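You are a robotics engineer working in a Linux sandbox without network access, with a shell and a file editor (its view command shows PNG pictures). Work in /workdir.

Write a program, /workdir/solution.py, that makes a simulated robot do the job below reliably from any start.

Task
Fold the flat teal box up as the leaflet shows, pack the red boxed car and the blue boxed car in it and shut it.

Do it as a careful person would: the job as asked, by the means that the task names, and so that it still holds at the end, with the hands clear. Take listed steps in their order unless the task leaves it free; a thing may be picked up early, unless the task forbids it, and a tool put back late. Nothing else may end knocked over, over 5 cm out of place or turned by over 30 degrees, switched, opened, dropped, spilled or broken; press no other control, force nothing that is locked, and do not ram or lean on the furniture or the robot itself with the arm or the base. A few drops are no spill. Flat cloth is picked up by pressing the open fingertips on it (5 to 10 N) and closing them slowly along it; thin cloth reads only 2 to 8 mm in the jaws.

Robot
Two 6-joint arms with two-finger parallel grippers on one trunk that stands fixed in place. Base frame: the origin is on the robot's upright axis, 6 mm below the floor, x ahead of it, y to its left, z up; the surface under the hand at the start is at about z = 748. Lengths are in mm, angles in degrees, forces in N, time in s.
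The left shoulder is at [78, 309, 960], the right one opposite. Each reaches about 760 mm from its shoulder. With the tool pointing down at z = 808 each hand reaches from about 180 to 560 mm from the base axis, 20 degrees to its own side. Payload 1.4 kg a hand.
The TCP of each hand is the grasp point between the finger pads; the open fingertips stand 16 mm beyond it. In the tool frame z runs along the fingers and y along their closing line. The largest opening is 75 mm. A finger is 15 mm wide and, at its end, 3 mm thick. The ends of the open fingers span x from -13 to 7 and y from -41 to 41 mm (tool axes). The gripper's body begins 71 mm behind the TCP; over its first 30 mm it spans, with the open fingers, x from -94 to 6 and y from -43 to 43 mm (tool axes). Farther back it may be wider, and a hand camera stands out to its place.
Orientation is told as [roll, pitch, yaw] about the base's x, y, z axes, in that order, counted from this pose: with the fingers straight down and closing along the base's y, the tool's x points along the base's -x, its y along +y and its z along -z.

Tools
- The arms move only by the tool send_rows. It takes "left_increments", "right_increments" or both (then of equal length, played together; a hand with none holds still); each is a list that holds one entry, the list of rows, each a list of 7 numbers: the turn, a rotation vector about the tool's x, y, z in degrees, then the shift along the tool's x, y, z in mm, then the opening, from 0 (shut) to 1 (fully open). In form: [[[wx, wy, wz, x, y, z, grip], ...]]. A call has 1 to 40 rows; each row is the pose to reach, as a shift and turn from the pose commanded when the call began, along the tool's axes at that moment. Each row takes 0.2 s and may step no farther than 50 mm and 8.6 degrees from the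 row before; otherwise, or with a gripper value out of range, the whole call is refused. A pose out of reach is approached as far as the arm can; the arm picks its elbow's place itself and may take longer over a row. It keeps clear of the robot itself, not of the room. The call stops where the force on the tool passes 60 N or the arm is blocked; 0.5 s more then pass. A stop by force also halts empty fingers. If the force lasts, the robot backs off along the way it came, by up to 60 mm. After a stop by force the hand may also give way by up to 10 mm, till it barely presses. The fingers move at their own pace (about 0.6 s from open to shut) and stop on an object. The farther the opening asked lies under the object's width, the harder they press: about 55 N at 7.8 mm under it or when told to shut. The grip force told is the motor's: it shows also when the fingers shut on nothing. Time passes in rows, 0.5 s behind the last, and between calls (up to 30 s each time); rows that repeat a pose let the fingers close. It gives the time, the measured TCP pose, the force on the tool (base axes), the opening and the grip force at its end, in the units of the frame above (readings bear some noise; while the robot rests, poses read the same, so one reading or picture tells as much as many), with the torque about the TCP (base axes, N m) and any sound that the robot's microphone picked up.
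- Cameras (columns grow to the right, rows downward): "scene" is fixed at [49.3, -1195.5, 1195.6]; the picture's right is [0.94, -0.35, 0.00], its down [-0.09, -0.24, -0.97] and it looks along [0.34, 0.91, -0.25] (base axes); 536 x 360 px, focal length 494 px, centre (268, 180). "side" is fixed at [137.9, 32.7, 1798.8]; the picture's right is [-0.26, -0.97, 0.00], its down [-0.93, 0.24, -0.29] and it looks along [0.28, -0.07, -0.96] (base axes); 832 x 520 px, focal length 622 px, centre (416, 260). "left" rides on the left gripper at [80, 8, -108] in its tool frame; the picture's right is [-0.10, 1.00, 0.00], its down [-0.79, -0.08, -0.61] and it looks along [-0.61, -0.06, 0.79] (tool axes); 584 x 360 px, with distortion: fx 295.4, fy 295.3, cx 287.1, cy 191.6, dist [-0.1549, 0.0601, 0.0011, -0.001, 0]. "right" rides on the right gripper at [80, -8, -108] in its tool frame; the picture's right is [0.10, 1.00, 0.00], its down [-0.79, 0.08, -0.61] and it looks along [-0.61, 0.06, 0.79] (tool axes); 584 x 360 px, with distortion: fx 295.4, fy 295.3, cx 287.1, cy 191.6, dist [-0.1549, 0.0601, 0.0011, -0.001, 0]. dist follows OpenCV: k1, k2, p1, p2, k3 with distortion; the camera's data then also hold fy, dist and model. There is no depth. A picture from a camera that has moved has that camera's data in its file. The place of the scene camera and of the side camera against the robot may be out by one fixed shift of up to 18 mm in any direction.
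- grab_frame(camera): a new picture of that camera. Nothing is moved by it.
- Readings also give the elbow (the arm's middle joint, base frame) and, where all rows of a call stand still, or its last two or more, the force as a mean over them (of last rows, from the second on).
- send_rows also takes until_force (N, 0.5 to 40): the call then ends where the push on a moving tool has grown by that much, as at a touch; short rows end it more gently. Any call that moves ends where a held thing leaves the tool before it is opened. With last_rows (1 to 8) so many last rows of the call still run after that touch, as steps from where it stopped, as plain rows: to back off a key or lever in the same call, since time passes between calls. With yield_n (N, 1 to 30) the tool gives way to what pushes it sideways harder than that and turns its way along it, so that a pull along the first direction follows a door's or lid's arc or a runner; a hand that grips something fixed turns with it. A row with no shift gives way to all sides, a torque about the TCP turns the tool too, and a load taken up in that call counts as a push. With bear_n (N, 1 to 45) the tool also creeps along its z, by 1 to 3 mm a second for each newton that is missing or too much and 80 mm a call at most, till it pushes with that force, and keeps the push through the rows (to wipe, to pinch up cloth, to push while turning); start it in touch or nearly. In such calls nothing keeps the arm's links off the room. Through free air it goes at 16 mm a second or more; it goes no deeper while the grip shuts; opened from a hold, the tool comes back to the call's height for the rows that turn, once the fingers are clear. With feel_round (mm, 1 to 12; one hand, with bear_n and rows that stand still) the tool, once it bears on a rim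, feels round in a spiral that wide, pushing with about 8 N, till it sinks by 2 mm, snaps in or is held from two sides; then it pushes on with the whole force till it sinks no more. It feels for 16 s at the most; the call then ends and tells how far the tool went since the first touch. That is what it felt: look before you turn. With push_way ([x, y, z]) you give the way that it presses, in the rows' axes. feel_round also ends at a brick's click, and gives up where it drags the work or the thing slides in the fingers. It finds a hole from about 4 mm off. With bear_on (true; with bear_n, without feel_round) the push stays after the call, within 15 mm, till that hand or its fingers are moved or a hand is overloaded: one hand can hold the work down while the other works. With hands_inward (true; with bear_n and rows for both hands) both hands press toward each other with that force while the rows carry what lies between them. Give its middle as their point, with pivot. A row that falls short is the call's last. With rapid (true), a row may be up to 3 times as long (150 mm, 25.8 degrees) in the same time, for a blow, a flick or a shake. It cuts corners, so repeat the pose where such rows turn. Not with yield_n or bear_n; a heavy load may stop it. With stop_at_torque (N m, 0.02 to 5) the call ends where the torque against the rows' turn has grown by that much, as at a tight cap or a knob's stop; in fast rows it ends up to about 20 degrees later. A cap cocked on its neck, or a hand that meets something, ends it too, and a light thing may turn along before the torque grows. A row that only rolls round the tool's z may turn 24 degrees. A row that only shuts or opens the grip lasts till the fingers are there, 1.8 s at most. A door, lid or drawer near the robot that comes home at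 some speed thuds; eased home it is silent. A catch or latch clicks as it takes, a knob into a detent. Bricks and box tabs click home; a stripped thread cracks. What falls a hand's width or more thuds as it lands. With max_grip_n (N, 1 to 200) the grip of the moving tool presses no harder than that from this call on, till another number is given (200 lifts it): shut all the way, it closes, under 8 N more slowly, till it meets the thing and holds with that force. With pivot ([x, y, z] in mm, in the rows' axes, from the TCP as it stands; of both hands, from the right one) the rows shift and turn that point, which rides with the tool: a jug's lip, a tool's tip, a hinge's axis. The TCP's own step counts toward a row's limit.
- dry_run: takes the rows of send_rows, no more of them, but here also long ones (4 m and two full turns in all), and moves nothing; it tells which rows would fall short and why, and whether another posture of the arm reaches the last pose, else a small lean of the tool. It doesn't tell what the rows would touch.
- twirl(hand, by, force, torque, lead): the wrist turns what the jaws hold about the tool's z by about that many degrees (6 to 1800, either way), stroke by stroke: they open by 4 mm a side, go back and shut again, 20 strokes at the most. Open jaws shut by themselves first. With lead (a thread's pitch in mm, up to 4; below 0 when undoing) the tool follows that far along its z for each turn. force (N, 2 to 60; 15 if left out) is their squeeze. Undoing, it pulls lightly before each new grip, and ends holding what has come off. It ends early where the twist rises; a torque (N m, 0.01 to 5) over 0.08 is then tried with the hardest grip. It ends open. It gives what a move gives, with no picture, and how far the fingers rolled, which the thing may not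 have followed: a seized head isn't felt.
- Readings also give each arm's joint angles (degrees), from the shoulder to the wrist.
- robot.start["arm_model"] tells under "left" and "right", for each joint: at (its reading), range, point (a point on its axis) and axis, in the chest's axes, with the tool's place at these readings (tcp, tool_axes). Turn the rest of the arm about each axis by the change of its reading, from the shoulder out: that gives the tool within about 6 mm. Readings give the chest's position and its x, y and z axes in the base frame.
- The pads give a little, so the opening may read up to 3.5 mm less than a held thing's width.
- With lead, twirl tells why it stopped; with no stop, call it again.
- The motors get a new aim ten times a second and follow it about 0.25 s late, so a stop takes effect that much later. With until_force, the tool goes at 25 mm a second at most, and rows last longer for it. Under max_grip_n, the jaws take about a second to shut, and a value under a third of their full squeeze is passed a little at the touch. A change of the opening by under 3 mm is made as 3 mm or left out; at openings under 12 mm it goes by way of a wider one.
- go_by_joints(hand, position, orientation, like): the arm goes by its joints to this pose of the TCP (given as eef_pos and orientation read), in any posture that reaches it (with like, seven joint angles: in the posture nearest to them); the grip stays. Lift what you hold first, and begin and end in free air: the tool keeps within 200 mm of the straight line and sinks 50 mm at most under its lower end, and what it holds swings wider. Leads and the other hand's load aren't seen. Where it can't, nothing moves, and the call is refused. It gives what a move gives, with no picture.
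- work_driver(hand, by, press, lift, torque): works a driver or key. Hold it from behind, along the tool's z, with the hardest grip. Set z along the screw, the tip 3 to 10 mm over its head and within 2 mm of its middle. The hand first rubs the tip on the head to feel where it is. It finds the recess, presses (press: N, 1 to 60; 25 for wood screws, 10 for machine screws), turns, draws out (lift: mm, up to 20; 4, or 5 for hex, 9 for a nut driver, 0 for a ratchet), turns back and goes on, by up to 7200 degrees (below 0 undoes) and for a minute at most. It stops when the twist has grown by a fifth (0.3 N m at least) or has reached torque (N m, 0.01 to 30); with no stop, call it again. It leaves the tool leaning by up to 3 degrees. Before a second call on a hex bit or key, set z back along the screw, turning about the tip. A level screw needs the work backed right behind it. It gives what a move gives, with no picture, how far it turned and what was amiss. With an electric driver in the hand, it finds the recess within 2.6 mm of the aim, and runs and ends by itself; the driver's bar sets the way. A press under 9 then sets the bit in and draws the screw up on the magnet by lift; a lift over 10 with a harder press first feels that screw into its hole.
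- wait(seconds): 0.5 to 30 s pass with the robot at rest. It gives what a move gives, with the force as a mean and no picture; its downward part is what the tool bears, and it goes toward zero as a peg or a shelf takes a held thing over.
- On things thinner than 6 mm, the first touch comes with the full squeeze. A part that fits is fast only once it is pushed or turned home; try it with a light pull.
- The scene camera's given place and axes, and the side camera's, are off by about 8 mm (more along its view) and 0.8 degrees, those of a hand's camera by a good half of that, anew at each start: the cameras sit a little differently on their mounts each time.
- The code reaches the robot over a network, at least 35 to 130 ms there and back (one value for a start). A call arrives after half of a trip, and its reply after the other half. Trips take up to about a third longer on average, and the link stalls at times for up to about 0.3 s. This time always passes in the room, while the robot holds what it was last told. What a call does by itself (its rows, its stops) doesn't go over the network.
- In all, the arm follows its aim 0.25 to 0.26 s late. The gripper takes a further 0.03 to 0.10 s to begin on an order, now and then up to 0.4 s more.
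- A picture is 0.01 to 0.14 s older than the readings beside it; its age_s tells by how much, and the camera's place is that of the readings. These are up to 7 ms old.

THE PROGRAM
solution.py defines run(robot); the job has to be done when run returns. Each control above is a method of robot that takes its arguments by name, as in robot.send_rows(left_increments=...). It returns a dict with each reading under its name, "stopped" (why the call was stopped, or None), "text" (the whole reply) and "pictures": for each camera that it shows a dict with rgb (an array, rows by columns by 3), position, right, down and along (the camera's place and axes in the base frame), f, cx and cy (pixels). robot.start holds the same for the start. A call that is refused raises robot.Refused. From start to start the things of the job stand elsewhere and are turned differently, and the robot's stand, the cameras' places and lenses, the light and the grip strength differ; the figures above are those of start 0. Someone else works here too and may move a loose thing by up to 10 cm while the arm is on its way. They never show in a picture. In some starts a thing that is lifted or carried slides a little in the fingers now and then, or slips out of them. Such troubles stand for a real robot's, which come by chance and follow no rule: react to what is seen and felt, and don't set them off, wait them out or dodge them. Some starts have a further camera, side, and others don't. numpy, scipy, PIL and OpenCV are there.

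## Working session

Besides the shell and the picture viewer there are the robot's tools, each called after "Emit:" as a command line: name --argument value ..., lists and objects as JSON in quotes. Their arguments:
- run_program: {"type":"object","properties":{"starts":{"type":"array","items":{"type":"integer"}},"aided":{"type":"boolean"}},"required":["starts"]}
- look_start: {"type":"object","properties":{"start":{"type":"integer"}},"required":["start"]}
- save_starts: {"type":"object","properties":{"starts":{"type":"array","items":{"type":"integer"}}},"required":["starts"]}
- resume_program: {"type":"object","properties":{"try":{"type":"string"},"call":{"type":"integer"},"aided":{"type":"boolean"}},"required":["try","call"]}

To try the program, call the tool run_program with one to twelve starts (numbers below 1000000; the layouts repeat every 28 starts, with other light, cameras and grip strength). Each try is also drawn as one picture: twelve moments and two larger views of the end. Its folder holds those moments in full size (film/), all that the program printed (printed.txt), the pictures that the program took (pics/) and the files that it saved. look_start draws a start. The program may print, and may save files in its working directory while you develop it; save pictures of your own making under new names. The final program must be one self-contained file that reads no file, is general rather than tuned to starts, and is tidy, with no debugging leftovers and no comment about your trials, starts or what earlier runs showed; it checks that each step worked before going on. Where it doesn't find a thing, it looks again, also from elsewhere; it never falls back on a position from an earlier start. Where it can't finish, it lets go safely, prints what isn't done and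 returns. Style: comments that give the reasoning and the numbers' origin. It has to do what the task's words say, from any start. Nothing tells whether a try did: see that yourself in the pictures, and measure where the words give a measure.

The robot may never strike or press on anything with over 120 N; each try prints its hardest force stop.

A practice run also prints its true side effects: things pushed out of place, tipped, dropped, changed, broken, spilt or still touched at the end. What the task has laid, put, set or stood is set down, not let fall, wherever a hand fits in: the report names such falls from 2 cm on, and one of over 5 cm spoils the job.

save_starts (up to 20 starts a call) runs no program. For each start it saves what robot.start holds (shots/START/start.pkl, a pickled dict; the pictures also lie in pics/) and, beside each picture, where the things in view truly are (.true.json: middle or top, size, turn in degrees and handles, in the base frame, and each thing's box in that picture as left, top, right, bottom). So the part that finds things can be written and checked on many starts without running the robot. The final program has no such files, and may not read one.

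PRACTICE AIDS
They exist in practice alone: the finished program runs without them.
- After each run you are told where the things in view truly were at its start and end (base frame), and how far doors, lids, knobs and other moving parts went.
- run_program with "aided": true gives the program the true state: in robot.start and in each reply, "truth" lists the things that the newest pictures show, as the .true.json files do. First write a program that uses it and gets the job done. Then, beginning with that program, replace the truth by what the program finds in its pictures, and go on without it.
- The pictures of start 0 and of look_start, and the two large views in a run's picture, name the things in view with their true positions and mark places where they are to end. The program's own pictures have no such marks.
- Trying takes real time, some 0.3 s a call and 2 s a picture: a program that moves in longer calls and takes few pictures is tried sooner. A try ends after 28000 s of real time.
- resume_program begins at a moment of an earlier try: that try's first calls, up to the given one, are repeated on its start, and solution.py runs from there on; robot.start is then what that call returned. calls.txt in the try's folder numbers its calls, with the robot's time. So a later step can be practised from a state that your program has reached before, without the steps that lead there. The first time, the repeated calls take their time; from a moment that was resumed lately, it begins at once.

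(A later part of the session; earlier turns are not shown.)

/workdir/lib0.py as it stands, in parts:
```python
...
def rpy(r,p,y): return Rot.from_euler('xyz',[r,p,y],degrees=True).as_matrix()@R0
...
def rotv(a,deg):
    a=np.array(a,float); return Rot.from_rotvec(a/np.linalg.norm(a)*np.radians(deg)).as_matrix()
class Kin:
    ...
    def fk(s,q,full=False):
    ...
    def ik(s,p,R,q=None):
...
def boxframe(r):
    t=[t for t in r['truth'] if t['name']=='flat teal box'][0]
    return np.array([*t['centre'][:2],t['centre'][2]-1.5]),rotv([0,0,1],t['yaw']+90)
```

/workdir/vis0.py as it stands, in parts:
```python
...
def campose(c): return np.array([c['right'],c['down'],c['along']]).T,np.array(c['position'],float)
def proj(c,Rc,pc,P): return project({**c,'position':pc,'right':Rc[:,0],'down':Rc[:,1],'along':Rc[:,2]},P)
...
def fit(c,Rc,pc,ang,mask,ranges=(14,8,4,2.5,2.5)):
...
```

View /workdir/v/a.png

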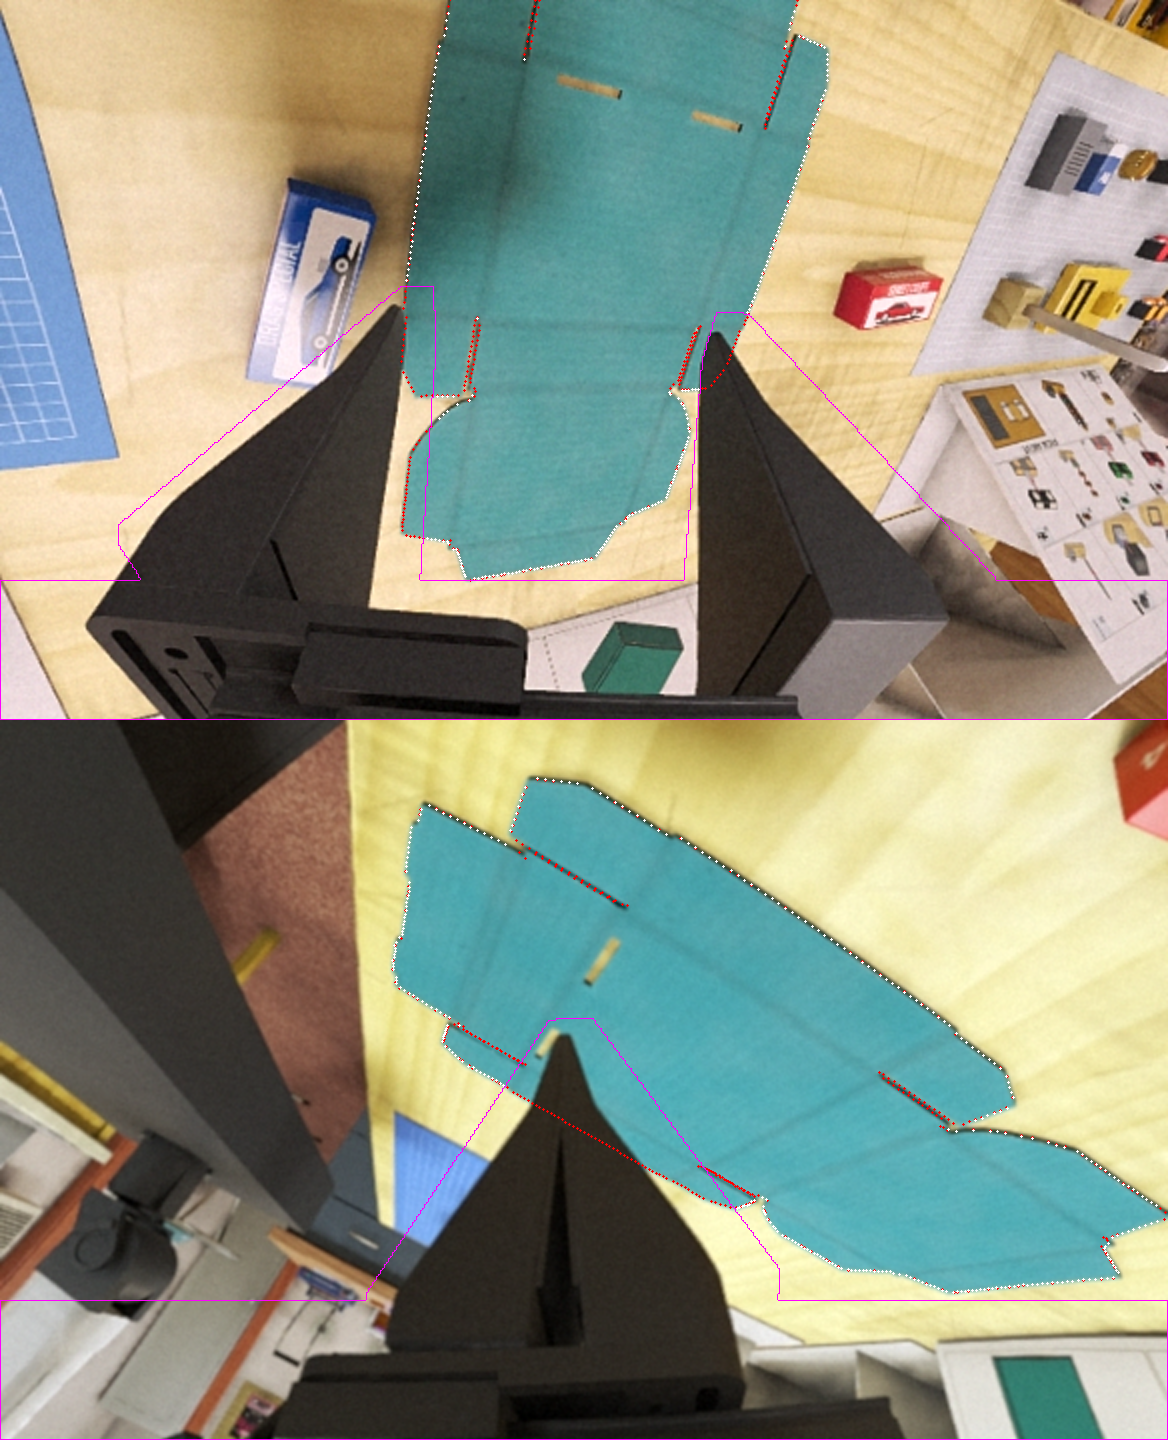

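```bash
cd /workdir; cat > cal2.py <<'E'
from vis0 import *
from scipy.optimize import least_squares
np.set_printoptions(precision=2,suppress=True,linewidth=170)
def grav(K,q):
    p,R,P,A=K.fk(q,True)
    ms=[(1.0,(P[1]+P[2])/2,1),(1.0,(P[2]+P[3])/2,2),(0.4,(P[3]+P[4])/2,3),(0.4,P[5],4),(0.8,p+R@[-40,0,-85],5)]
    return np.array([sum(A[j]@np.cross(c-P[j],[0,0,-9.81*m]) for m,c,k in ms if k>=j) for j in range(6)])/1000
for s in (6,20):
    st,P=pickle.load(open(f'runs/007_start{s}/pics.pkl','rb')); o,B=boxframe(st); fits=pickle.load(open(f'runs/007_start{s}/fit.pkl','rb'))
    for h in('right','left'):
        K=Kin(st,h); D=[]
        qp=None
        for (hh,c,l,cmd),(R2,p2,inf) in zip(P,fits):
            if hh!=h: continue
            q=np.array(l[h+'_joint angles'])[K.idx]; Rw,pw=campose(c); Rw=Rot.from_matrix(Rw).as_matrix()
            qc=K.ik(*cmd,q)[0]
            D.append((q,Rw,pw,R2,p2,grav(K,q),np.sign(q-qp) if qp is not None else q*0,K.fk(q),np.linalg.cholesky(inf['A']).T,qc-q)); qp=q
        print(s,h,'fk err',np.abs([K.fk(np.array(l[h+'_joint angles'])[K.idx])[0]-l[h+'_eef_pos'] for hh,c,l,cmd in P if hh==h]).max())
        for name,use in(('off+mount',[]),('+flex',[0]),('+flex+gsign',[0,1]),('+flex+dir',[0,2]),('all',[0,1,2])):
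            def res(x,rep=False):
                out=[]
                for q,Rw,pw,R2,p2,g,dr,(pa,Ra),L,eq in D:
                    dq=x[:6].copy(); f=[g,np.tanh(g/0.05),dr]
                    for k,u in enumerate(use): dq+=x[16+6*k:22+6*k]*f[u]
                    pb,Rb=K.fk(q+dq); E=Rb@Ra.T; Rc=E@Rw; pc=E@(pw-pa)+pb
                    pc=pc+Rc@x[9:12]; Rc=Rc@Rot.from_rotvec(x[6:9],degrees=True).as_matrix()
                    Bb=B@rotv([0,0,1],x[15]+1e-9); Rc,pc=Bb.T@Rc,Bb.T@(pc-o-x[12:15])
                    w=Rot.from_matrix(R2.T@Rc).as_rotvec(); tipv=np.array([0,-20,145.])
                    out.append(np.r_[np.degrees(w)*3,pc+Rc@tipv-p2-R2@tipv])
                if rep: return np.array(out)
                return np.r_[np.ravel(out),x[:6]/10,x[6:9],x[9:12]/8,x[12:15],x[15]*2,x[16:]/3]
            r=least_squares(res,np.zeros(16+6*len(use))); x=r.x; e=res(x,True)
            print('  ',name,'rot',e[:,:3].std(0)/3,'tip',e[:,3:].std(0))
            if name in('all','off+mount'): print('      off',x[:6],'mount',x[6:12],'box',x[12:16],'\n      ',x[16:22],x[22:28],x[28:])
        print('   cmd-q',np.mean([d[-1] for d in D],0),np.mean([d[-1]*d[6] for d in D],0),np.std([d[-1] for d in D],0))
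E
python3 cal2.py
```

```text
6 right fk err 0.6364168309647553
   off+mount rot [0.1  0.16 0.23] tip [0.9  0.92 1.24]
      off [ 0.62 -0.29  0.72 -3.55  0.02  0.26] mount [ 0.01 -0.27 -0.16 -0.11  0.98 -7.76] box [ 6.35  4.03 -0.97  0.75] 
       [] [] []
   +flex rot [0.18 0.2  0.22] tip [1.01 0.95 0.71]
   +flex+gsign rot [0.18 0.17 0.2 ] tip [0.99 0.97 0.66]
   +flex+dir rot [0.18 0.16 0.18] tip [0.95 0.88 0.73]
   all rot [0.18 0.14 0.16] tip [0.91 0.89 0.68]
      off [ 0.58 -1.89  2.36 -3.76 -0.03  0.49] mount [ 0.02 -0.31 -0.2   0.45  1.06 -8.05] box [4.33 2.73 0.03 0.53] 
       [ 0.    0.13 -0.23  0.06  0.19  0.04] [ 0.   -0.17  0.21  0.26  0.05  0.76] [-0.1  -0.04 -0.05  0.05 -0.02  0.02]
   cmd-q [-0.03 -0.05  0.06  0.17 -0.08 -0.15] [0.14 0.29 0.15 0.22 0.28 0.12] [0.23 0.41 0.48 0.38 0.33 0.28]
6 left fk err 0.6017661973229451
   off+mount rot [0.19 0.27 0.33] tip [1.59 1.44 2.07]
      off [ 0.92  0.03  1.69 -5.75  1.45  6.51] mount [-0.73 -0.11 -0.05 -2.96  3.25 -1.52] box [ 7.94 -6.31 -3.69 -1.14] 
       [] [] []
   +flex rot [0.27 0.28 0.33] tip [1.61 1.37 1.22]
   +flex+gsign rot [0.27 0.28 0.32] tip [1.58 1.35 1.21]
   +flex+dir rot [0.31 0.28 0.32] tip [1.43 1.33 1.17]
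   all rot [0.32 0.3  0.28] tip [1.36 1.34 1.17]
      off [ 0.89 -3.47  3.22 -5.57  1.64  6.89] mount [-0.68 -0.27 -0.23 -2.54  1.51 -0.86] box [ 4.82 -3.68 -0.51 -0.92] 
       [-0.    0.25 -0.18  0.65 -0.57  0.08] [ 0.   -0.31  0.29  0.12  0.24  1.26] [ 0.04  0.02 -0.01  0.22  0.03  0.08]
   cmd-q [-0.04  0.05 -0.08  0.01  0.03  0.04] [0.12 0.31 0.17 0.07 0.18 0.24] [0.23 0.51 0.7  0.5  0.29 0.28]
20 right fk err 0.6033078586839338
   off+mount rot [0.14 0.14 0.15] tip [0.82 0.72 0.62]
      off [ 0.22 -0.31  0.67 -0.45  1.24 -0.14] mount [-0.24 -0.11 -0.39  5.77 -0.78 -0.49] box [-0.38 -0.34  1.14  0.03] 
       [] [] []
   +flex rot [0.16 0.13 0.14] tip [0.7  0.5  0.53]
   +flex+gsign rot [0.16 0.12 0.14] tip [0.66 0.5  0.51]
   +flex+dir rot [0.15 0.1  0.11] tip [0.57 0.41 0.5 ]
   all rot [0.15 0.11 0.12] tip [0.52 0.37 0.48]
      off [ 0.25 -0.53  0.2  -0.39  1.26 -0.05] mount [-0.25 -0.11 -0.37  5.84 -1.37 -0.47] box [ 0.06  0.06  0.81 -0.01] 
       [-0.    0.05  0.03  0.23 -0.07  0.01] [-0.   -0.05  0.02  0.1   0.04  0.25] [-0.1  -0.02  0.07  0.03  0.03 -0.01]
   cmd-q [ 0.06 -0.01 -0.12  0.23 -0.01  0.02] [0.11 0.32 0.18 0.08 0.22 0.21] [0.19 0.4  0.39 0.44 0.25 0.33]
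20 left fk err 0.7554715730092596
   off+mount rot [0.17 0.16 0.2 ] tip [1.01 1.09 0.68]
      off [-1.15  0.6  -0.48  2.44 -0.23  1.66] mount [-0.11  0.19  0.07  2.69  0.34  3.56] box [-2.69  1.67  0.61  1.19] 
       [] [] []
   +flex rot [0.2  0.16 0.16] tip [0.82 0.95 0.61]
   +flex+gsign rot [0.18 0.15 0.16] tip [0.79 0.87 0.64]
   +flex+dir rot [0.19 0.15 0.11] tip [0.77 0.72 0.56]
   all rot [0.18 0.15 0.1 ] tip [0.74 0.68 0.57]
      off [-1.06  0.88 -1.07  2.43  0.07  1.71] mount [-0.14  0.05 -0.06  2.59  0.54  3.69] box [-1.71  0.82  0.6   1.12] 
       [ 0.   -0.01  0.06  0.34 -1.02  0.  ] [ 0.    0.08 -0.1   0.1   0.14  0.16] [-0.14 -0.03  0.01  0.02 -0.03  0.04]
   cmd-q [ 0.03  0.01 -0.03  0.    0.13  0.1 ] [0.11 0.25 0.05 0.02 0.2  0.29] [0.16 0.38 0.32 0.25 0.29 0.34]
```

```bash
cd /workdir; cat > cal3.py <<'E'
from vis0 import *
from scipy.optimize import least_squares
np.set_printoptions(precision=2,suppress=True,linewidth=170)
exec(open('cal2.py').read().split('for s in')[0].split('\n',3)[3])
def fk2(K,q,dl):
    R=np.eye(3);t=np.zeros(3)
    for i in range(6):
        t=t+R@dl[i]
        Ri=Rot.from_rotvec(K.ax[i]*np.radians(q[i]-K.at[i])).as_matrix(); t=R@(K.pt[i]-Ri@K.pt[i])+t;R=R@Ri
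    return R@K.tcp+t,R@K.R
for s in (6,20):
    st,P=pickle.load(open(f'runs/007_start{s}/pics.pkl','rb')); o,B=boxframe(st); fits=pickle.load(open(f'runs/007_start{s}/fit.pkl','rb'))
    for h in('right','left'):
        K=Kin(st,h); D=[];qp=None
        for (hh,c,l,cmd),(R2,p2,inf) in zip(P,fits):
            if hh!=h: continue
            q=np.array(l[h+'_joint angles'])[K.idx]; Rw,pw=campose(c); Rw=Rot.from_matrix(Rw).as_matrix(); m=abs(inf['r'])<1
            D.append((q,Rw,pw,c,{k:inf[k][m][::2] for k in('P','tg','n','i')},grav(K,q),np.sign(q-qp) if qp is not None else q*0,K.fk(q))); qp=q
        for name,use in(('base',''),('intr','i'),('scale','s'),('links','l'),('flex','f'),('dir','d'),('ifd','ifd'),('lfd','lfd'),('all','islfd')):
            def res(x,rep=False):
                out=[]
                for q,Rw,pw,c,inf,g,dr,(pa,Ra) in D:
                    dq=x[:6]+x[16:22]*g*('f' in use)+x[22:28]*np.tanh(g/.05)*('f' in use)+x[28:34]*dr*('d' in use)
                    dl=np.zeros((6,3))
                    if 'l' in use:
                        for k in(2,3): v=K.pt[k]-K.pt[k-1]; dl[k]=v/np.linalg.norm(v)*x[32+k]
                    pb,Rb=fk2(K,q+dq,dl); E=Rb@Ra.T; Rc=E@Rw; pc=E@(pw-pa)+pb
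                    pc=pc+Rc@x[9:12]; Rc=Rc@Rot.from_rotvec(x[6:9],degrees=True).as_matrix()
                    Bb=B@rotv([0,0,1],x[15]+1e-9); Rc,pc=Bb.T@Rc,Bb.T@(pc-o-x[12:15])
                    cc=c
                    if 'i' in use: cc={**c,'f':c['f']+x[36],'fy':c['fy']+x[36],'cx':c['cx']+x[37],'cy':c['cy']+x[38],'dist':c['dist']+[x[39]/100,0,0,0,0]}
                    out.append(np.sum((proj(cc,Rc,pc,inf['P']*([1+x[40]/100,1+x[41]/100,1] if 's' in use else 1))-inf['tg'])*inf['n'],1))
                out=np.concatenate(out)
                if rep: return out
                return np.r_[out/3,x[:6]/10,x[6:9],x[9:12]/8,x[12:15],x[15]*2,x[16:]/3]
            r=least_squares(res,np.zeros(42),max_nfev=8); x=r.x; e=res(x,True)
            print(s,h,name,'rms %.2f'%e.std(),'box',x[12:16],'mount',x[9:12],*([x[34:36]] if 'l' in use else []),*([x[36:40]] if 'i' in use else []),*([x[40:]] if 's' in use else []))
        print('     ',x[:6],x[16:22],x[22:28],x[28:34])
E
time python3 cal3.py
```

```text
6 right base rms 0.80 box [ 6.93  4.29 -1.57  0.99] mount [-1.34 -0.25 -6.81]
6 right intr rms 0.74 box [ 6.55  4.09 -1.69  0.88] mount [-1.55 -0.41 -3.08] [-2.87 -0.93 -5.86 -0.46]
6 right scale rms 0.80 box [ 6.45  3.96 -1.52  0.97] mount [-1.14 -0.08 -5.2 ] [-0.67 -0.68]
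6 right links rms 0.79 box [4.86 2.86 0.36 0.94] mount [-1.39  0.61 -7.96] [-0.28 -3.31]
6 right flex rms 0.69 box [4.11 2.46 0.04 0.72] mount [-0.34 -0.53 -6.71]
6 right dir rms 0.59 box [ 7.09  4.38 -0.45  1.04] mount [-1.33  0.46 -7.57]
6 right ifd rms 0.48 box [ 4.1   2.45 -0.03  0.73] mount [-0.49  0.56 -4.78] [-3.07 -0.03 -2.63  0.02]
6 right lfd rms 0.49 box [4.43 2.64 0.96 0.8 ] mount [-0.65 -0.11 -7.14] [ 0.06 -2.05]
6 right all rms 0.38 box [0.97 0.24 0.61 0.73] mount [-1.1   1.8  -1.92] [-4.34 -4.32] [-1.47  0.08 -0.74 -0.28] [-2.24 -2.32]
      [ 0.69 -0.95  0.78 -3.74  0.04  0.4 ] [-0.    0.07 -0.    0.19  0.09  0.04] [-0.   -0.09  0.07  0.11  0.07  0.43] [-0.13 -0.03 -0.01  0.01 -0.02  0.03]
6 left base rms 1.40 box [11.14 -9.25 -7.05 -0.93] mount [-2.56 -0.02  2.51]
6 left intr rms 1.36 box [10.76 -8.89 -7.22 -0.97] mount [-1.11 -0.33  6.43] [-3.04  2.36 -5.52 -0.69]
6 left scale rms 1.35 box [11.27 -9.38 -6.91 -0.91] mount [-1.66  0.2   0.62] [0.31 1.26]
6 left links rms 1.05 box [ 4.1  -3.08 -0.19 -0.88] mount [-3.95  3.54 -1.23] [ -0.34 -10.24]
6 left flex rms 1.14 box [ 5.56 -4.38 -0.36 -0.85] mount [-1.67  0.06  1.65]
6 left dir rms 1.30 box [11.18 -9.19 -6.46 -1.08] mount [-3.55  1.27  1.9 ]
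6 left ifd rms 1.01 box [ 5.18 -3.99 -0.62 -0.96] mount [-1.94  0.77  2.51] [-1.93  1.95 -1.68 -0.01]
6 left lfd rms 0.86 box [ 3.71 -2.79  1.12 -0.78] mount [-3.88 -0.41  1.86] [ 1.23 -8.65]
6 left all rms 0.78 box [ 0.92 -0.35  0.89 -0.76] mount [-2.47  1.65  4.  ] [ -2.63 -10.24] [-1.12  1.03 -0.77  0.33] [-1.89 -1.23]
      [ 0.64 -1.12  1.88 -5.35  1.01  6.75] [ 0.    0.09 -0.17  0.58  0.27  0.03] [-0.   -0.1   0.17  0.07  0.21  0.72] [-0.04  0.05  0.04  0.05 -0.02  0.05]
20 right base rms 0.94 box [-2.06 -1.6   0.81 -0.19] mount [ 6.93 -1.18 -0.79]
20 right intr rms 0.85 box [-1.89 -1.44  0.74 -0.22] mount [ 6.3  -1.5   3.52] [-2.95 -0.55 -4.57 -0.64]
20 right scale rms 0.93 box [-1.9  -1.45  0.97 -0.21] mount [ 6.69 -1.32 -0.95] [-0.01  0.32]
20 right links rms 0.91 box [-0.88 -0.58  0.64 -0.24] mount [ 7.02 -2.13  0.17] [2.81 0.41]
20 right flex rms 0.78 box [-1.54 -1.07  1.73 -0.34] mount [ 6.65 -3.22  1.99]
20 right dir rms 0.71 box [-0.8  -0.68  1.77  0.02] mount [ 6.82 -0.61 -1.63]
20 right ifd rms 0.56 box [-0.37 -0.22  1.15 -0.13] mount [ 6.09 -1.99  2.45] [-2.02  0.03 -2.66 -0.16]
20 right lfd rms 0.56 box [ 0.26  0.33  1.73 -0.17] mount [ 6.45 -2.46  0.91] [1.94 1.59]
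20 right all rms 0.54 box [ 0.2   0.28  1.36 -0.17] mount [ 6.13 -3.05  2.25] [1.86 0.74] [-1.76 -0.04 -2.75 -0.05] [0.25 0.49]
      [ 0.   -0.9   1.25 -0.42  1.03 -0.15] [ 0.    0.06 -0.12  0.37  0.06  0.01] [-0.   -0.08  0.11  0.06  0.09  0.16] [-0.16 -0.03  0.01  0.02 -0.04 -0.05]
20 left base rms 0.88 box [-4.37  3.27  0.46  1.11] mount [1.7  0.51 3.7 ]
20 left intr rms 0.86 box [-4.45  3.35  0.33  1.11] mount [1.86 0.63 5.14] [-1.6  -0.04 -0.26 -0.19]
20 left scale rms 0.88 box [-4.09  3.04  0.61  1.08] mount [1.82 0.61 2.63] [0.51 0.53]
20 left links rms 0.85 box [-3.15  2.09  1.14  1.2 ] mount [ 1.53 -0.7   4.51] [3.09 0.31]
20 left flex rms 0.73 box [-3.77  2.76  0.36  1.04] mount [2.38 0.1  2.99]
20 left dir rms 0.67 box [-3.1   1.93  0.86  1.37] mount [1.9  1.06 4.15]
20 left ifd rms 0.52 box [-2.77  1.68  0.11  1.29] mount [2.7  0.02 5.48] [-1.49  0.74 -2.43  0.04]
20 left lfd rms 0.49 box [-1.93  0.83  0.75  1.4 ] mount [ 2.22 -1.51  5.34] [2.83 0.71]
20 left all rms 0.43 box [-0.68 -0.28  0.54  1.34] mount [ 2.32 -2.45  5.44] [4.64 1.03] [-2.48  0.39 -2.92  0.18] [1.36 1.5 ]
      [-1.3   0.31  0.13  2.38 -0.32  1.77] [ 0.    0.   -0.07  0.22  0.06  0.02] [0.   0.03 0.01 0.1  0.12 0.1 ] [-0.1  -0.01  0.01  0.    0.03  0.  ]
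real	0m52.175s
user	1m15.267s
sys	0m0.294s
```

```bash
cd /workdir; python3 -c "
from vis0 import *
ims=[]
for s in (6,20):
  st,P=pickle.load(open(f'runs/007_start{s}/pics.pkl','rb'))
  for h in('right','left'):
    A=np.array([c['rgb'] for hh,c,l,_ in P if hh==h and l[h+'_grip_width']>74]).astype(float)
    m=np.percentile(A,70,axis=0).astype(np.uint8)
    ims.append(cv2.resize(m[135:215,170:420,::-1],None,fx=3.5,fy=3.5,interpolation=cv2.INTER_CUBIC))
    print(c['f'] if 0 else [(c['f'],c['fy'],c['cx'],c['cy'],c['dist']) for hh,c,l,_ in P if hh==h][0])
    c,l=[(c,l) for hh,c,l,_ in P if hh==h][3]; R=rpy(*l[h+'_orientation']); Rw,pw=campose(c); print((R.T@Rw).round(3).T.tolist(),(R.T@(pw-l[h+'_eef_pos'])).round(2))
cv2.imwrite('v/a.png',np.vstack([np.hstack(ims[:2]),np.hstack(ims[2:])]))
for s in range(0,28,4):
  d=pickle.load(open(f'shots/{s}/start.pkl','rb'))
  for h in('right','left'):
    c=d['pictures'][h];R=rpy(*d[h+'_orientation']); Rw,pw=campose(c); print(s,h,c['rgb'].shape,c['f'],c['cx'],c['cy'],c['dist'][:2],Rot.from_matrix(R.T@Rw).as_euler('xyz',degrees=True).round(2),(R.T@(pw-d[h+'_eef_pos'])).round(1))
"
```

```text
(295.4, 295.3, 287.1, 191.6, array([-0.1549,  0.0601,  0.0011, -0.001 ,  0.    ]))
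[[0.097, 0.995, 0.001], [-0.787, 0.077, -0.611], [-0.608, 0.059, 0.791]] [  79.43   -8.83 -108.16]
(295.4, 295.3, 287.1, 191.6, array([-0.1549,  0.0601,  0.0011, -0.001 ,  0.    ]))
[[-0.098, 0.995, 0.0], [-0.786, -0.077, -0.613], [-0.61, -0.06, 0.79]] [  80.55    6.97 -107.85]
(295.4, 295.3, 287.1, 191.6, array([-0.1549,  0.0601,  0.0011, -0.001 ,  0.    ]))
[[0.099, 0.995, -0.001], [-0.787, 0.078, -0.612], [-0.609, 0.062, 0.791]] [  79.04   -8.79 -108.38]
(295.4, 295.3, 287.1, 191.6, array([-0.1549,  0.0601,  0.0011, -0.001 ,  0.    ]))
[[-0.097, 0.995, -0.002], [-0.787, -0.078, -0.612], [-0.609, -0.058, 0.791]] [  80.56    7.2  -107.77]
0 right (360, 584, 3) 295.4 287.1 191.6 [-0.1549  0.0601] [-37.72  -0.    84.37] [  79.4   -8.5 -108. ]
0 left (360, 584, 3) 295.4 287.1 191.6 [-0.1549  0.0601] [-3.767e+01 -2.000e-02  9.555e+01] [  80.2    7.4 -108. ]
4 right (360, 584, 3) 295.4 287.1 191.6 [-0.1549  0.0601] [-3.775e+01 -4.000e-02  8.434e+01] [  80.2   -9.2 -107.7]
4 left (360, 584, 3) 295.4 287.1 191.6 [-0.1549  0.0601] [-37.69  -0.    95.53] [  80.3    7.1 -108. ]
8 right (360, 584, 3) 295.4 287.1 191.6 [-0.1549  0.0601] [-3.768e+01  5.000e-02  8.439e+01] [  79.1   -9.2 -108.4]
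8 left (360, 584, 3) 295.4 287.1 191.6 [-0.1549  0.0601] [-3.774e+01  3.000e-02  9.564e+01] [  80.6    7.3 -108. ]
12 right (360, 584, 3) 295.4 287.1 191.6 [-0.1549  0.0601] [-3.771e+01 -1.000e-02  8.443e+01] [  79.5   -9.  -108.2]
12 left (360, 584, 3) 295.4 287.1 191.6 [-0.1549  0.0601] [-3.776e+01 -7.000e-02  9.564e+01] [  80.4    7.4 -108. ]
16 right (360, 584, 3) 295.4 287.1 191.6 [-0.1549  0.0601] [-37.8    0.    84.52] [  79.1   -8.5 -108.2]
16 left (360, 584, 3) 295.4 287.1 191.6 [-0.1549  0.0601] [-3.786e+01 -1.000e-02  9.567e+01] [  80.8    7.  -107.9]
20 right (360, 584, 3) 295.4 287.1 191.6 [-0.1549  0.0601] [-3.781e+01  7.000e-02  8.430e+01] [  79.    -8.9 -107.9]
20 left (360, 584, 3) 295.4 287.1 191.6 [-0.1549  0.0601] [-37.86  -0.    95.55] [  80.6    7.6 -107.8]
24 right (360, 584, 3) 295.4 287.1 191.6 [-0.1549  0.0601] [-3.778e+01  5.000e-02  8.440e+01] [  79.2   -8.9 -108.2]
24 left (360, 584, 3) 295.4 287.1 191.6 [-0.1549  0.0601] [-3.78e+01 -2.00e-02  9.56e+01] [  80.7    7.4 -107.9]
```

View /workdir/v/a.png

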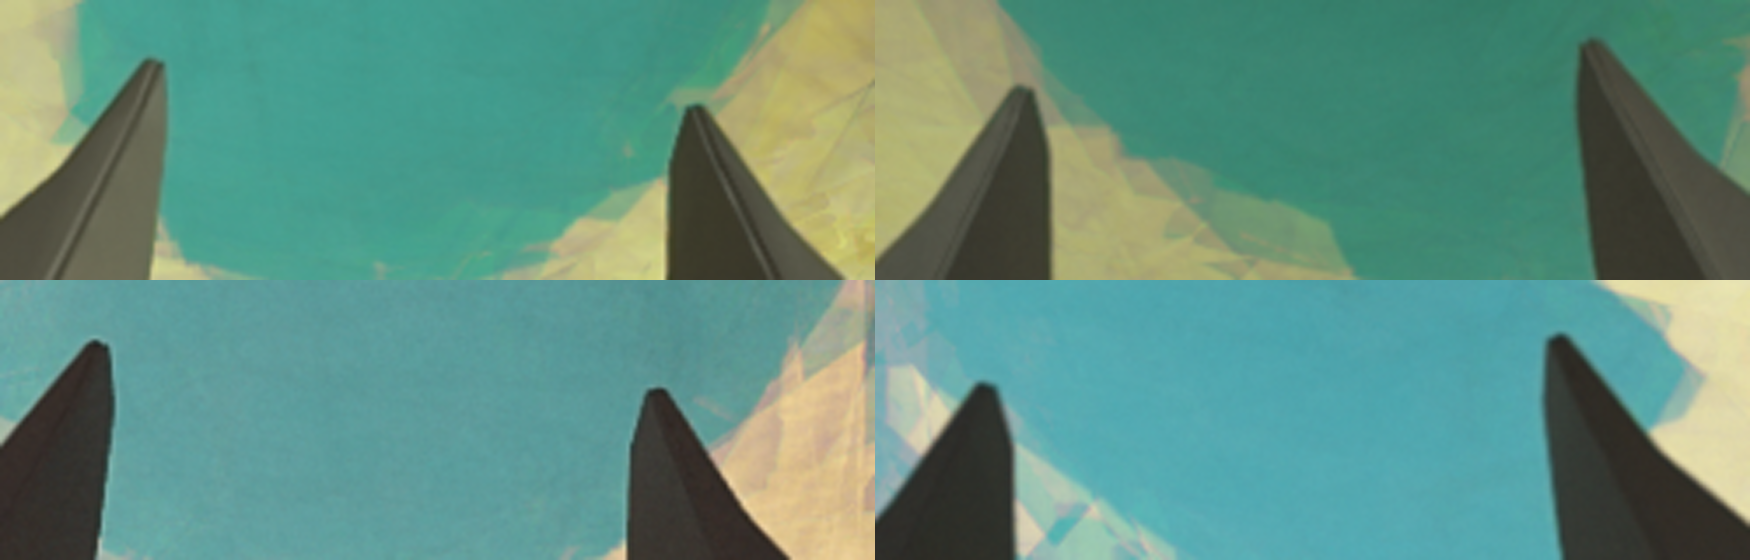

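```bash
cd /workdir; cat > tips.py <<'E'
from vis0 import *
from scipy.optimize import least_squares
np.set_printoptions(precision=2,suppress=True,linewidth=170)
def mount(h):
    s=1 if h=='left' else -1
    return Rot.from_euler('xyz',[-37.76,0,90+5.59*s],degrees=True).as_matrix(),np.array([80,8.*s,-108])
def finger_pts(s,par,w=75):
    xf,xb,t0,t1,xb1,t2,xb2,x2=par
    return np.array([(x,s*(w/2+y),z) for z,x0,x1,t in((16,xb,xf,t0),(0,xb1,xf+(x2-xf)*.5,t1),(-12,xb2,x2,t2)) for x in(x0,x1) for y in(0,t)],float)
PAR=[4,-3,2.2,5,-20,8.5,-32,5]
def sil(c,Rm,pm,s,par):
    uv=proj(c,Rm,pm,finger_pts(s,par)); hull=cv2.convexHull(uv.astype(np.float32))[:,0].astype(float); return uv,hull
def find_tip(G,c,h,s):
    Rm,pm=mount(h); uv,hull=sil(c,Rm,pm,s,PAR); apex=uv[2:4].mean(0)
    k=4; m=np.zeros((34*k,44*k),np.uint8); o=np.floor(apex)-[22,10]
    cv2.fillConvexPoly(m,((hull-o)*k*16-8).round().astype(np.int32),1,shift=4)
    T=-cv2.resize(m.astype(np.float32),(44,34),interpolation=cv2.INTER_AREA)
    r=28; x0,y0=o.astype(int); S=cv2.matchTemplate(G[y0-r:y0+34+r,x0-r:x0+44+r],T,cv2.TM_CCOEFF_NORMED)
    S=cv2.resize(S,None,fx=8,fy=8,interpolation=cv2.INTER_CUBIC); _,v,_,l=cv2.minMaxLoc(S)
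    d=(np.array(l)+.5)/8-.5-r
    return apex+d,v,hull+d
if __name__=='__main__':
  out={'left':[],'right':[]}; ims=[]
  for s in range(28):
    d=pickle.load(open(f'shots/{s}/start.pkl','rb'))
    for h in out:
        c=d['pictures'][h]; G=np.minimum(c['rgb'].max(2),130).astype(np.float32)
        t=[find_tip(G,c,h,sg) for sg in(-1,1)]
        if min(x[1] for x in t)>.75:
            Rm,pm=mount(h); P=np.array([finger_pts(sg,PAR)[2:4].mean(0) for sg in(-1,1)])
            r=least_squares(lambda x:np.r_[(proj(c,Rm@Rot.from_rotvec(x[3:],degrees=True).as_matrix(),pm+x[:3],P)-[t[0][0],t[1][0]]).ravel()/.3,x[:3]/4,x[3:]/.4],np.zeros(6))
            out[h].append(r.x)
  for h in out: a=np.array(out[h]); print(h,len(a),a.mean(0),a.std(0))
  for s in (6,20):
    st,P=pickle.load(open(f'runs/007_start{s}/pics.pkl','rb'))
    for h in('right','left'):
        C=[c for hh,c,l,_ in P if hh==h and l[h+'_grip_width']>74]; c=C[0]
        m=np.percentile(np.array([c['rgb'] for c in C]),70,axis=0).astype(np.uint8); G=np.minimum(m.max(2),130).astype(np.float32)
        t=[find_tip(G,c,h,sg) for sg in(-1,1)]; Rm,pm=mount(h); Pp=np.array([finger_pts(sg,PAR)[2:4].mean(0) for sg in(-1,1)])
        r=least_squares(lambda x:np.r_[(proj(c,Rm@Rot.from_rotvec(x[3:],degrees=True).as_matrix(),pm+x[:3],Pp)-[t[0][0],t[1][0]]).ravel()/.3,x[:3]/4,x[3:]/.4],np.zeros(6))
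        print(s,h,t[0][1],t[1][1],'in cam axes',Rm.T@r.x[:3],r.x[3:])
        for a,_,hull in t:
            x0,y0=(a-[22,10]).astype(int); im=cv2.resize(m[y0:y0+44,x0:x0+44,::-1],None,fx=8,fy=8,interpolation=cv2.INTER_CUBIC)
            cv2.polylines(im,[((hull-[x0,y0])*8).astype(np.int32)],True,(0,0,255)); ims.append(im)
  cv2.imwrite('v/a.png',np.vstack([np.hstack(ims[:4]),np.hstack(ims[4:])]))
E
python3 tips.py
```

```text
left 28 [-1.19 -0.15  2.04 -0.02  0.05 -0.4 ] [4.3  2.05 4.29 0.09 0.11 0.74]
right 18 [-2.94  0.68  3.16 -0.03 -0.02  0.22] [3.78 2.51 3.52 0.07 0.09 0.3 ]
6 right 0.9073983430862427 0.971276044845581 in cam axes [-1.92  0.37 -0.83] [-0.01 -0.06  0.04]
6 left 0.9655739068984985 0.968949556350708 in cam axes [-2.8   2.7   4.97] [-0.07 -0.1   0.23]
20 right 0.9789397716522217 0.9566837549209595 in cam axes [4.2  0.03 2.59] [-0.    0.12 -0.08]
20 left 0.9839118719100952 0.9752215147018433 in cam axes [1.75 0.15 6.59] [-0.02  0.05  0.05]
```

View /workdir/v/a.png

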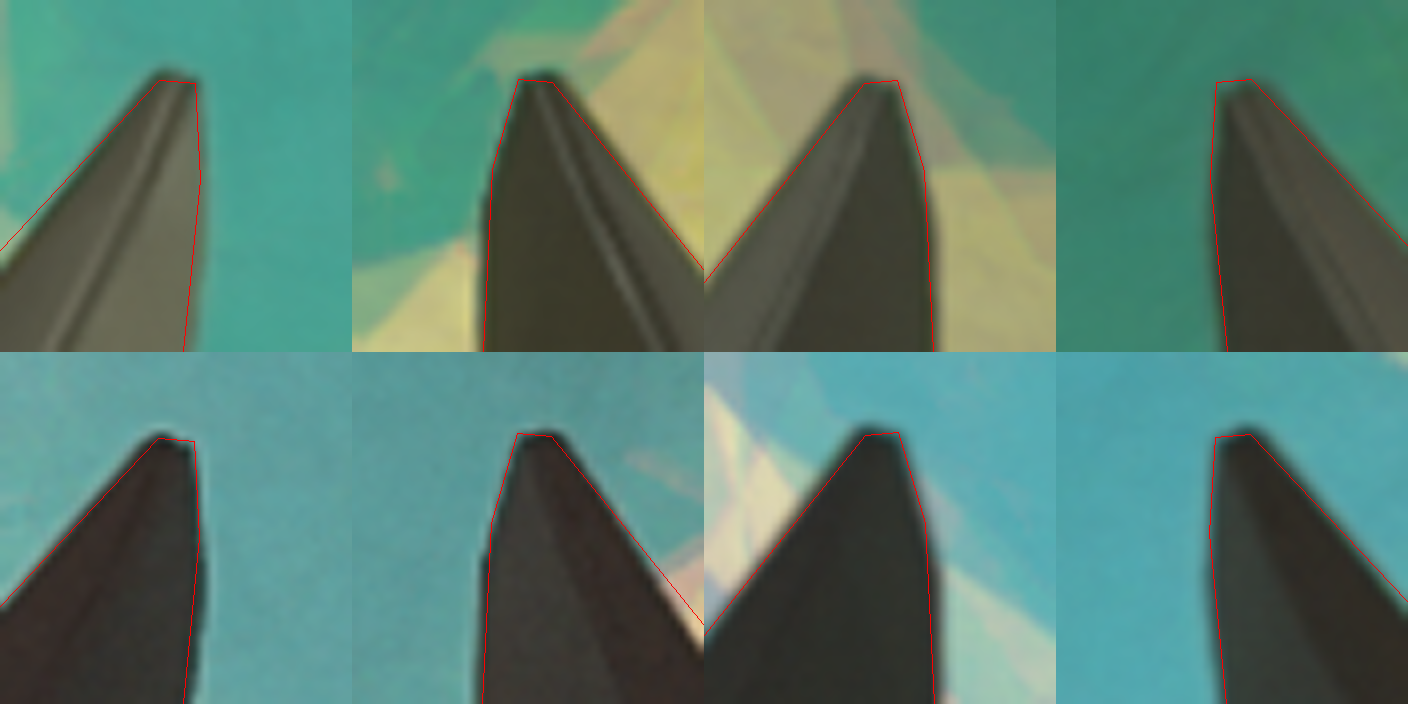

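```bash
cd /workdir; cat > cal4.py <<'E'
from vis0 import *
from scipy.optimize import least_squares
np.set_printoptions(precision=2,suppress=True,linewidth=170)
exec(open('cal2.py').read().split('for s in')[0].split('\n',3)[3])
for s in (6,20):
    st,P=pickle.load(open(f'runs/007_start{s}/pics.pkl','rb')); o,B=boxframe(st); fits=pickle.load(open(f'runs/007_start{s}/fit.pkl','rb'))
    for h in('right','left'):
        K=Kin(st,h); D=[];qp=None
        for (hh,c,l,cmd),(R2,p2,inf) in zip(P,fits):
            if hh!=h: continue
            q=np.array(l[h+'_joint angles'])[K.idx]; Rw,pw=campose(c); Rw=Rot.from_matrix(Rw).as_matrix(); m=abs(inf['r'])<1
            D.append((q,Rw,pw,c,{k:inf[k][m][::2] for k in('P','tg','n','i')},grav(K,q),np.sign(q-qp) if qp is not None else q*0,K.fk(q))); qp=q
        qm=np.mean([d[0] for d in D],0)
        for name,use in(('gain','g'),('gain dir','gd'),('gdf','gdf'),('gdq','gdq'),('gdfq','gdfq')):
            def res(x,rep=False):
                out=[]
                for q,Rw,pw,c,inf,g,dr,(pa,Ra) in D:
                    e=np.radians(q-qm)
                    dq=x[:6]+x[16:22]*g*('f' in use)+x[22:28]*np.tanh(g/.05)*('f' in use)+x[28:34]*dr*('d' in use)+x[34:40]*e+x[40:46]*e*e*('q' in use)
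                    pb,Rb=K.fk(q+dq); E=Rb@Ra.T; Rc=E@Rw; pc=E@(pw-pa)+pb
                    pc=pc+Rc@x[9:12]; Rc=Rc@Rot.from_rotvec(x[6:9],degrees=True).as_matrix()
                    Bb=B@rotv([0,0,1],x[15]+1e-9); Rc,pc=Bb.T@Rc,Bb.T@(pc-o-x[12:15])
                    out.append(np.sum((proj(c,Rc,pc,inf['P'])-inf['tg'])*inf['n'],1))
                out=np.concatenate(out)
                if rep: return out
                return np.r_[out/3,x[:6]/10,x[6:9],x[9:12]/8,x[12:15],x[15]*2,x[16:]/3]
            r=least_squares(res,np.zeros(46),max_nfev=8); x=r.x; e=res(x,True)
            print(s,h,name,'rms %.2f'%e.std(),'box',x[12:16],'mount',x[9:12],'gain',x[34:40])
        print('     ',x[:6],x[16:22],x[22:28],'\n     ',x[28:34],x[40:])
E
time python3 cal4.py
```

```text
6 right gain rms 0.73 box [4.12 2.35 1.51 0.91] mount [-0.37  1.74 -8.18] gain [-0.18  0.6  -0.01  0.11 -0.18  0.08]
6 right gain dir rms 0.57 box [4.33 2.46 1.64 0.98] mount [-0.88  2.08 -8.32] gain [0.3  0.67 0.02 0.18 0.08 0.16]
6 right gdf rms 0.48 box [ 3.11  1.76 -0.07  0.71] mount [-0.62  0.25 -6.73] gain [0.74 1.78 0.1  0.19 0.97 0.3 ]
6 right gdq rms 0.55 box [4.3  2.44 1.78 0.97] mount [-0.85  1.66 -8.08] gain [ 0.2   0.75  0.1   0.03 -0.08  0.15]
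6 right gdfq rms 0.46 box [ 2.88  1.61 -0.14  0.69] mount [-0.52 -0.02 -6.7 ] gain [0.8  1.73 0.12 0.19 1.19 0.32]
      [ 0.6  -0.56  1.42 -3.64 -0.08  0.51] [-0.   -0.1   0.07  0.11  1.53  0.11] [ 0.   -0.05  0.13  0.12  0.04  1.61] 
      [-0.13 -0.01 -0.01 -0.   -0.03 -0.05] [ 0.29 -0.09 -0.01 -0.33  0.   -0.18]
6 left gain rms 1.19 box [ 4.23 -3.17  1.2  -0.93] mount [-3.05  2.79 -0.21] gain [ 0.05  0.94 -0.28  0.16 -0.06  0.08]
6 left gain dir rms 1.09 box [ 3.54 -2.5   0.77 -1.01] mount [-3.89  3.22 -0.03] gain [ 0.64  0.89 -0.48 -0.04  0.12  0.24]
6 left gdf rms 0.81 box [ 2.92 -1.99 -0.95 -0.97] mount [-4.3   1.93 -0.19] gain [ 0.68  3.9  -0.33  0.26  3.56  0.15]
6 left gdq rms 0.89 box [ 3.85 -2.82  0.39 -0.94] mount [-4.02  2.11  1.28] gain [ 0.72  1.09 -0.47 -0.44  0.12  0.17]
6 left gdfq rms 0.77 box [ 2.55 -1.73 -0.76 -0.86] mount [-4.56  1.82  0.27] gain [ 0.99  4.13 -0.43  0.24  3.51  0.15]
      [ 0.46  1.81  3.39 -6.11  0.03  6.81] [ 0.   -0.45  0.06  0.84  3.87  0.1 ] [ 0.    0.16  0.31 -0.03  0.28  1.95] 
      [-0.09  0.05  0.05  0.11 -0.06  0.09] [ 1.31 -0.41  0.33 -1.    1.38  0.03]
20 right gain rms 0.77 box [-0.11 -0.04  2.91 -0.07] mount [ 7.44  0.56 -1.81] gain [-0.74  0.38  0.45  0.21 -0.   -0.14]
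20 right gain dir rms 0.63 box [0.18 0.12 3.18 0.04] mount [ 6.77  0.56 -2.09] gain [-0.28  0.43  0.33  0.06  0.21 -0.03]
20 right gdf rms 0.52 box [-0.32 -0.15  0.75 -0.17] mount [ 6.94 -0.82 -0.06] gain [0.01 0.91 0.56 1.06 0.26 0.01]
20 right gdq rms 0.60 box [0.29 0.23 3.23 0.03] mount [ 6.77  0.6  -1.95] gain [-0.35  0.44  0.38 -0.11  0.1  -0.01]
20 right gdfq rms 0.49 box [-0.32 -0.12  0.41 -0.22] mount [ 7.15 -0.9  -0.2 ] gain [-0.04  3.15  0.59  0.48  0.71  0.05]
      [-0.02  2.53 -1.05 -0.53  0.94 -0.09] [-0.   -0.34  0.33  0.32  0.88  0.03] [-0.    0.23 -0.09  0.04  0.04  0.6 ] 
      [-0.15 -0.03 -0.01 -0.01 -0.03 -0.13] [ 0.4  -0.81 -0.07 -0.08 -0.29  0.01]
20 left gain rms 0.83 box [-1.89  0.97  1.35  1.14] mount [1.79 1.32 2.2 ] gain [-0.54 -0.25  0.05 -0.13  0.35  0.07]
20 left gain dir rms 0.63 box [-1.61  0.55  1.41  1.39] mount [1.95 1.07 3.48] gain [-0.28 -0.07  0.07 -0.19  0.23  0.14]
20 left gdf rms 0.43 box [-1.11  0.13  0.13  1.32] mount [ 2.27 -0.24  3.9 ] gain [-0.48  0.12  0.61  0.63  1.28  0.09]
20 left gdq rms 0.56 box [-1.07  0.14  1.46  1.25] mount [2.19 0.87 3.58] gain [-0.42 -0.09  0.1  -0.27  0.28  0.03]
20 left gdfq rms 0.41 box [-1.04  0.07  0.15  1.32] mount [ 2.25 -0.35  4.23] gain [-0.41 -0.78  0.62  1.01  1.08  0.05]
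      [-1.14 -0.59 -0.46  2.44 -0.45  1.96] [-0.    0.18 -0.13  1.02  1.2  -0.02] [ 0.   -0.05 -0.04  0.05  0.02 -0.21] 
      [-0.09 -0.01 -0.   -0.02  0.01 -0.07] [ 0.53  0.1   0.17 -0.39 -0.67  0.03]
real	0m36.741s
user	0m49.817s
sys	0m0.219s
```

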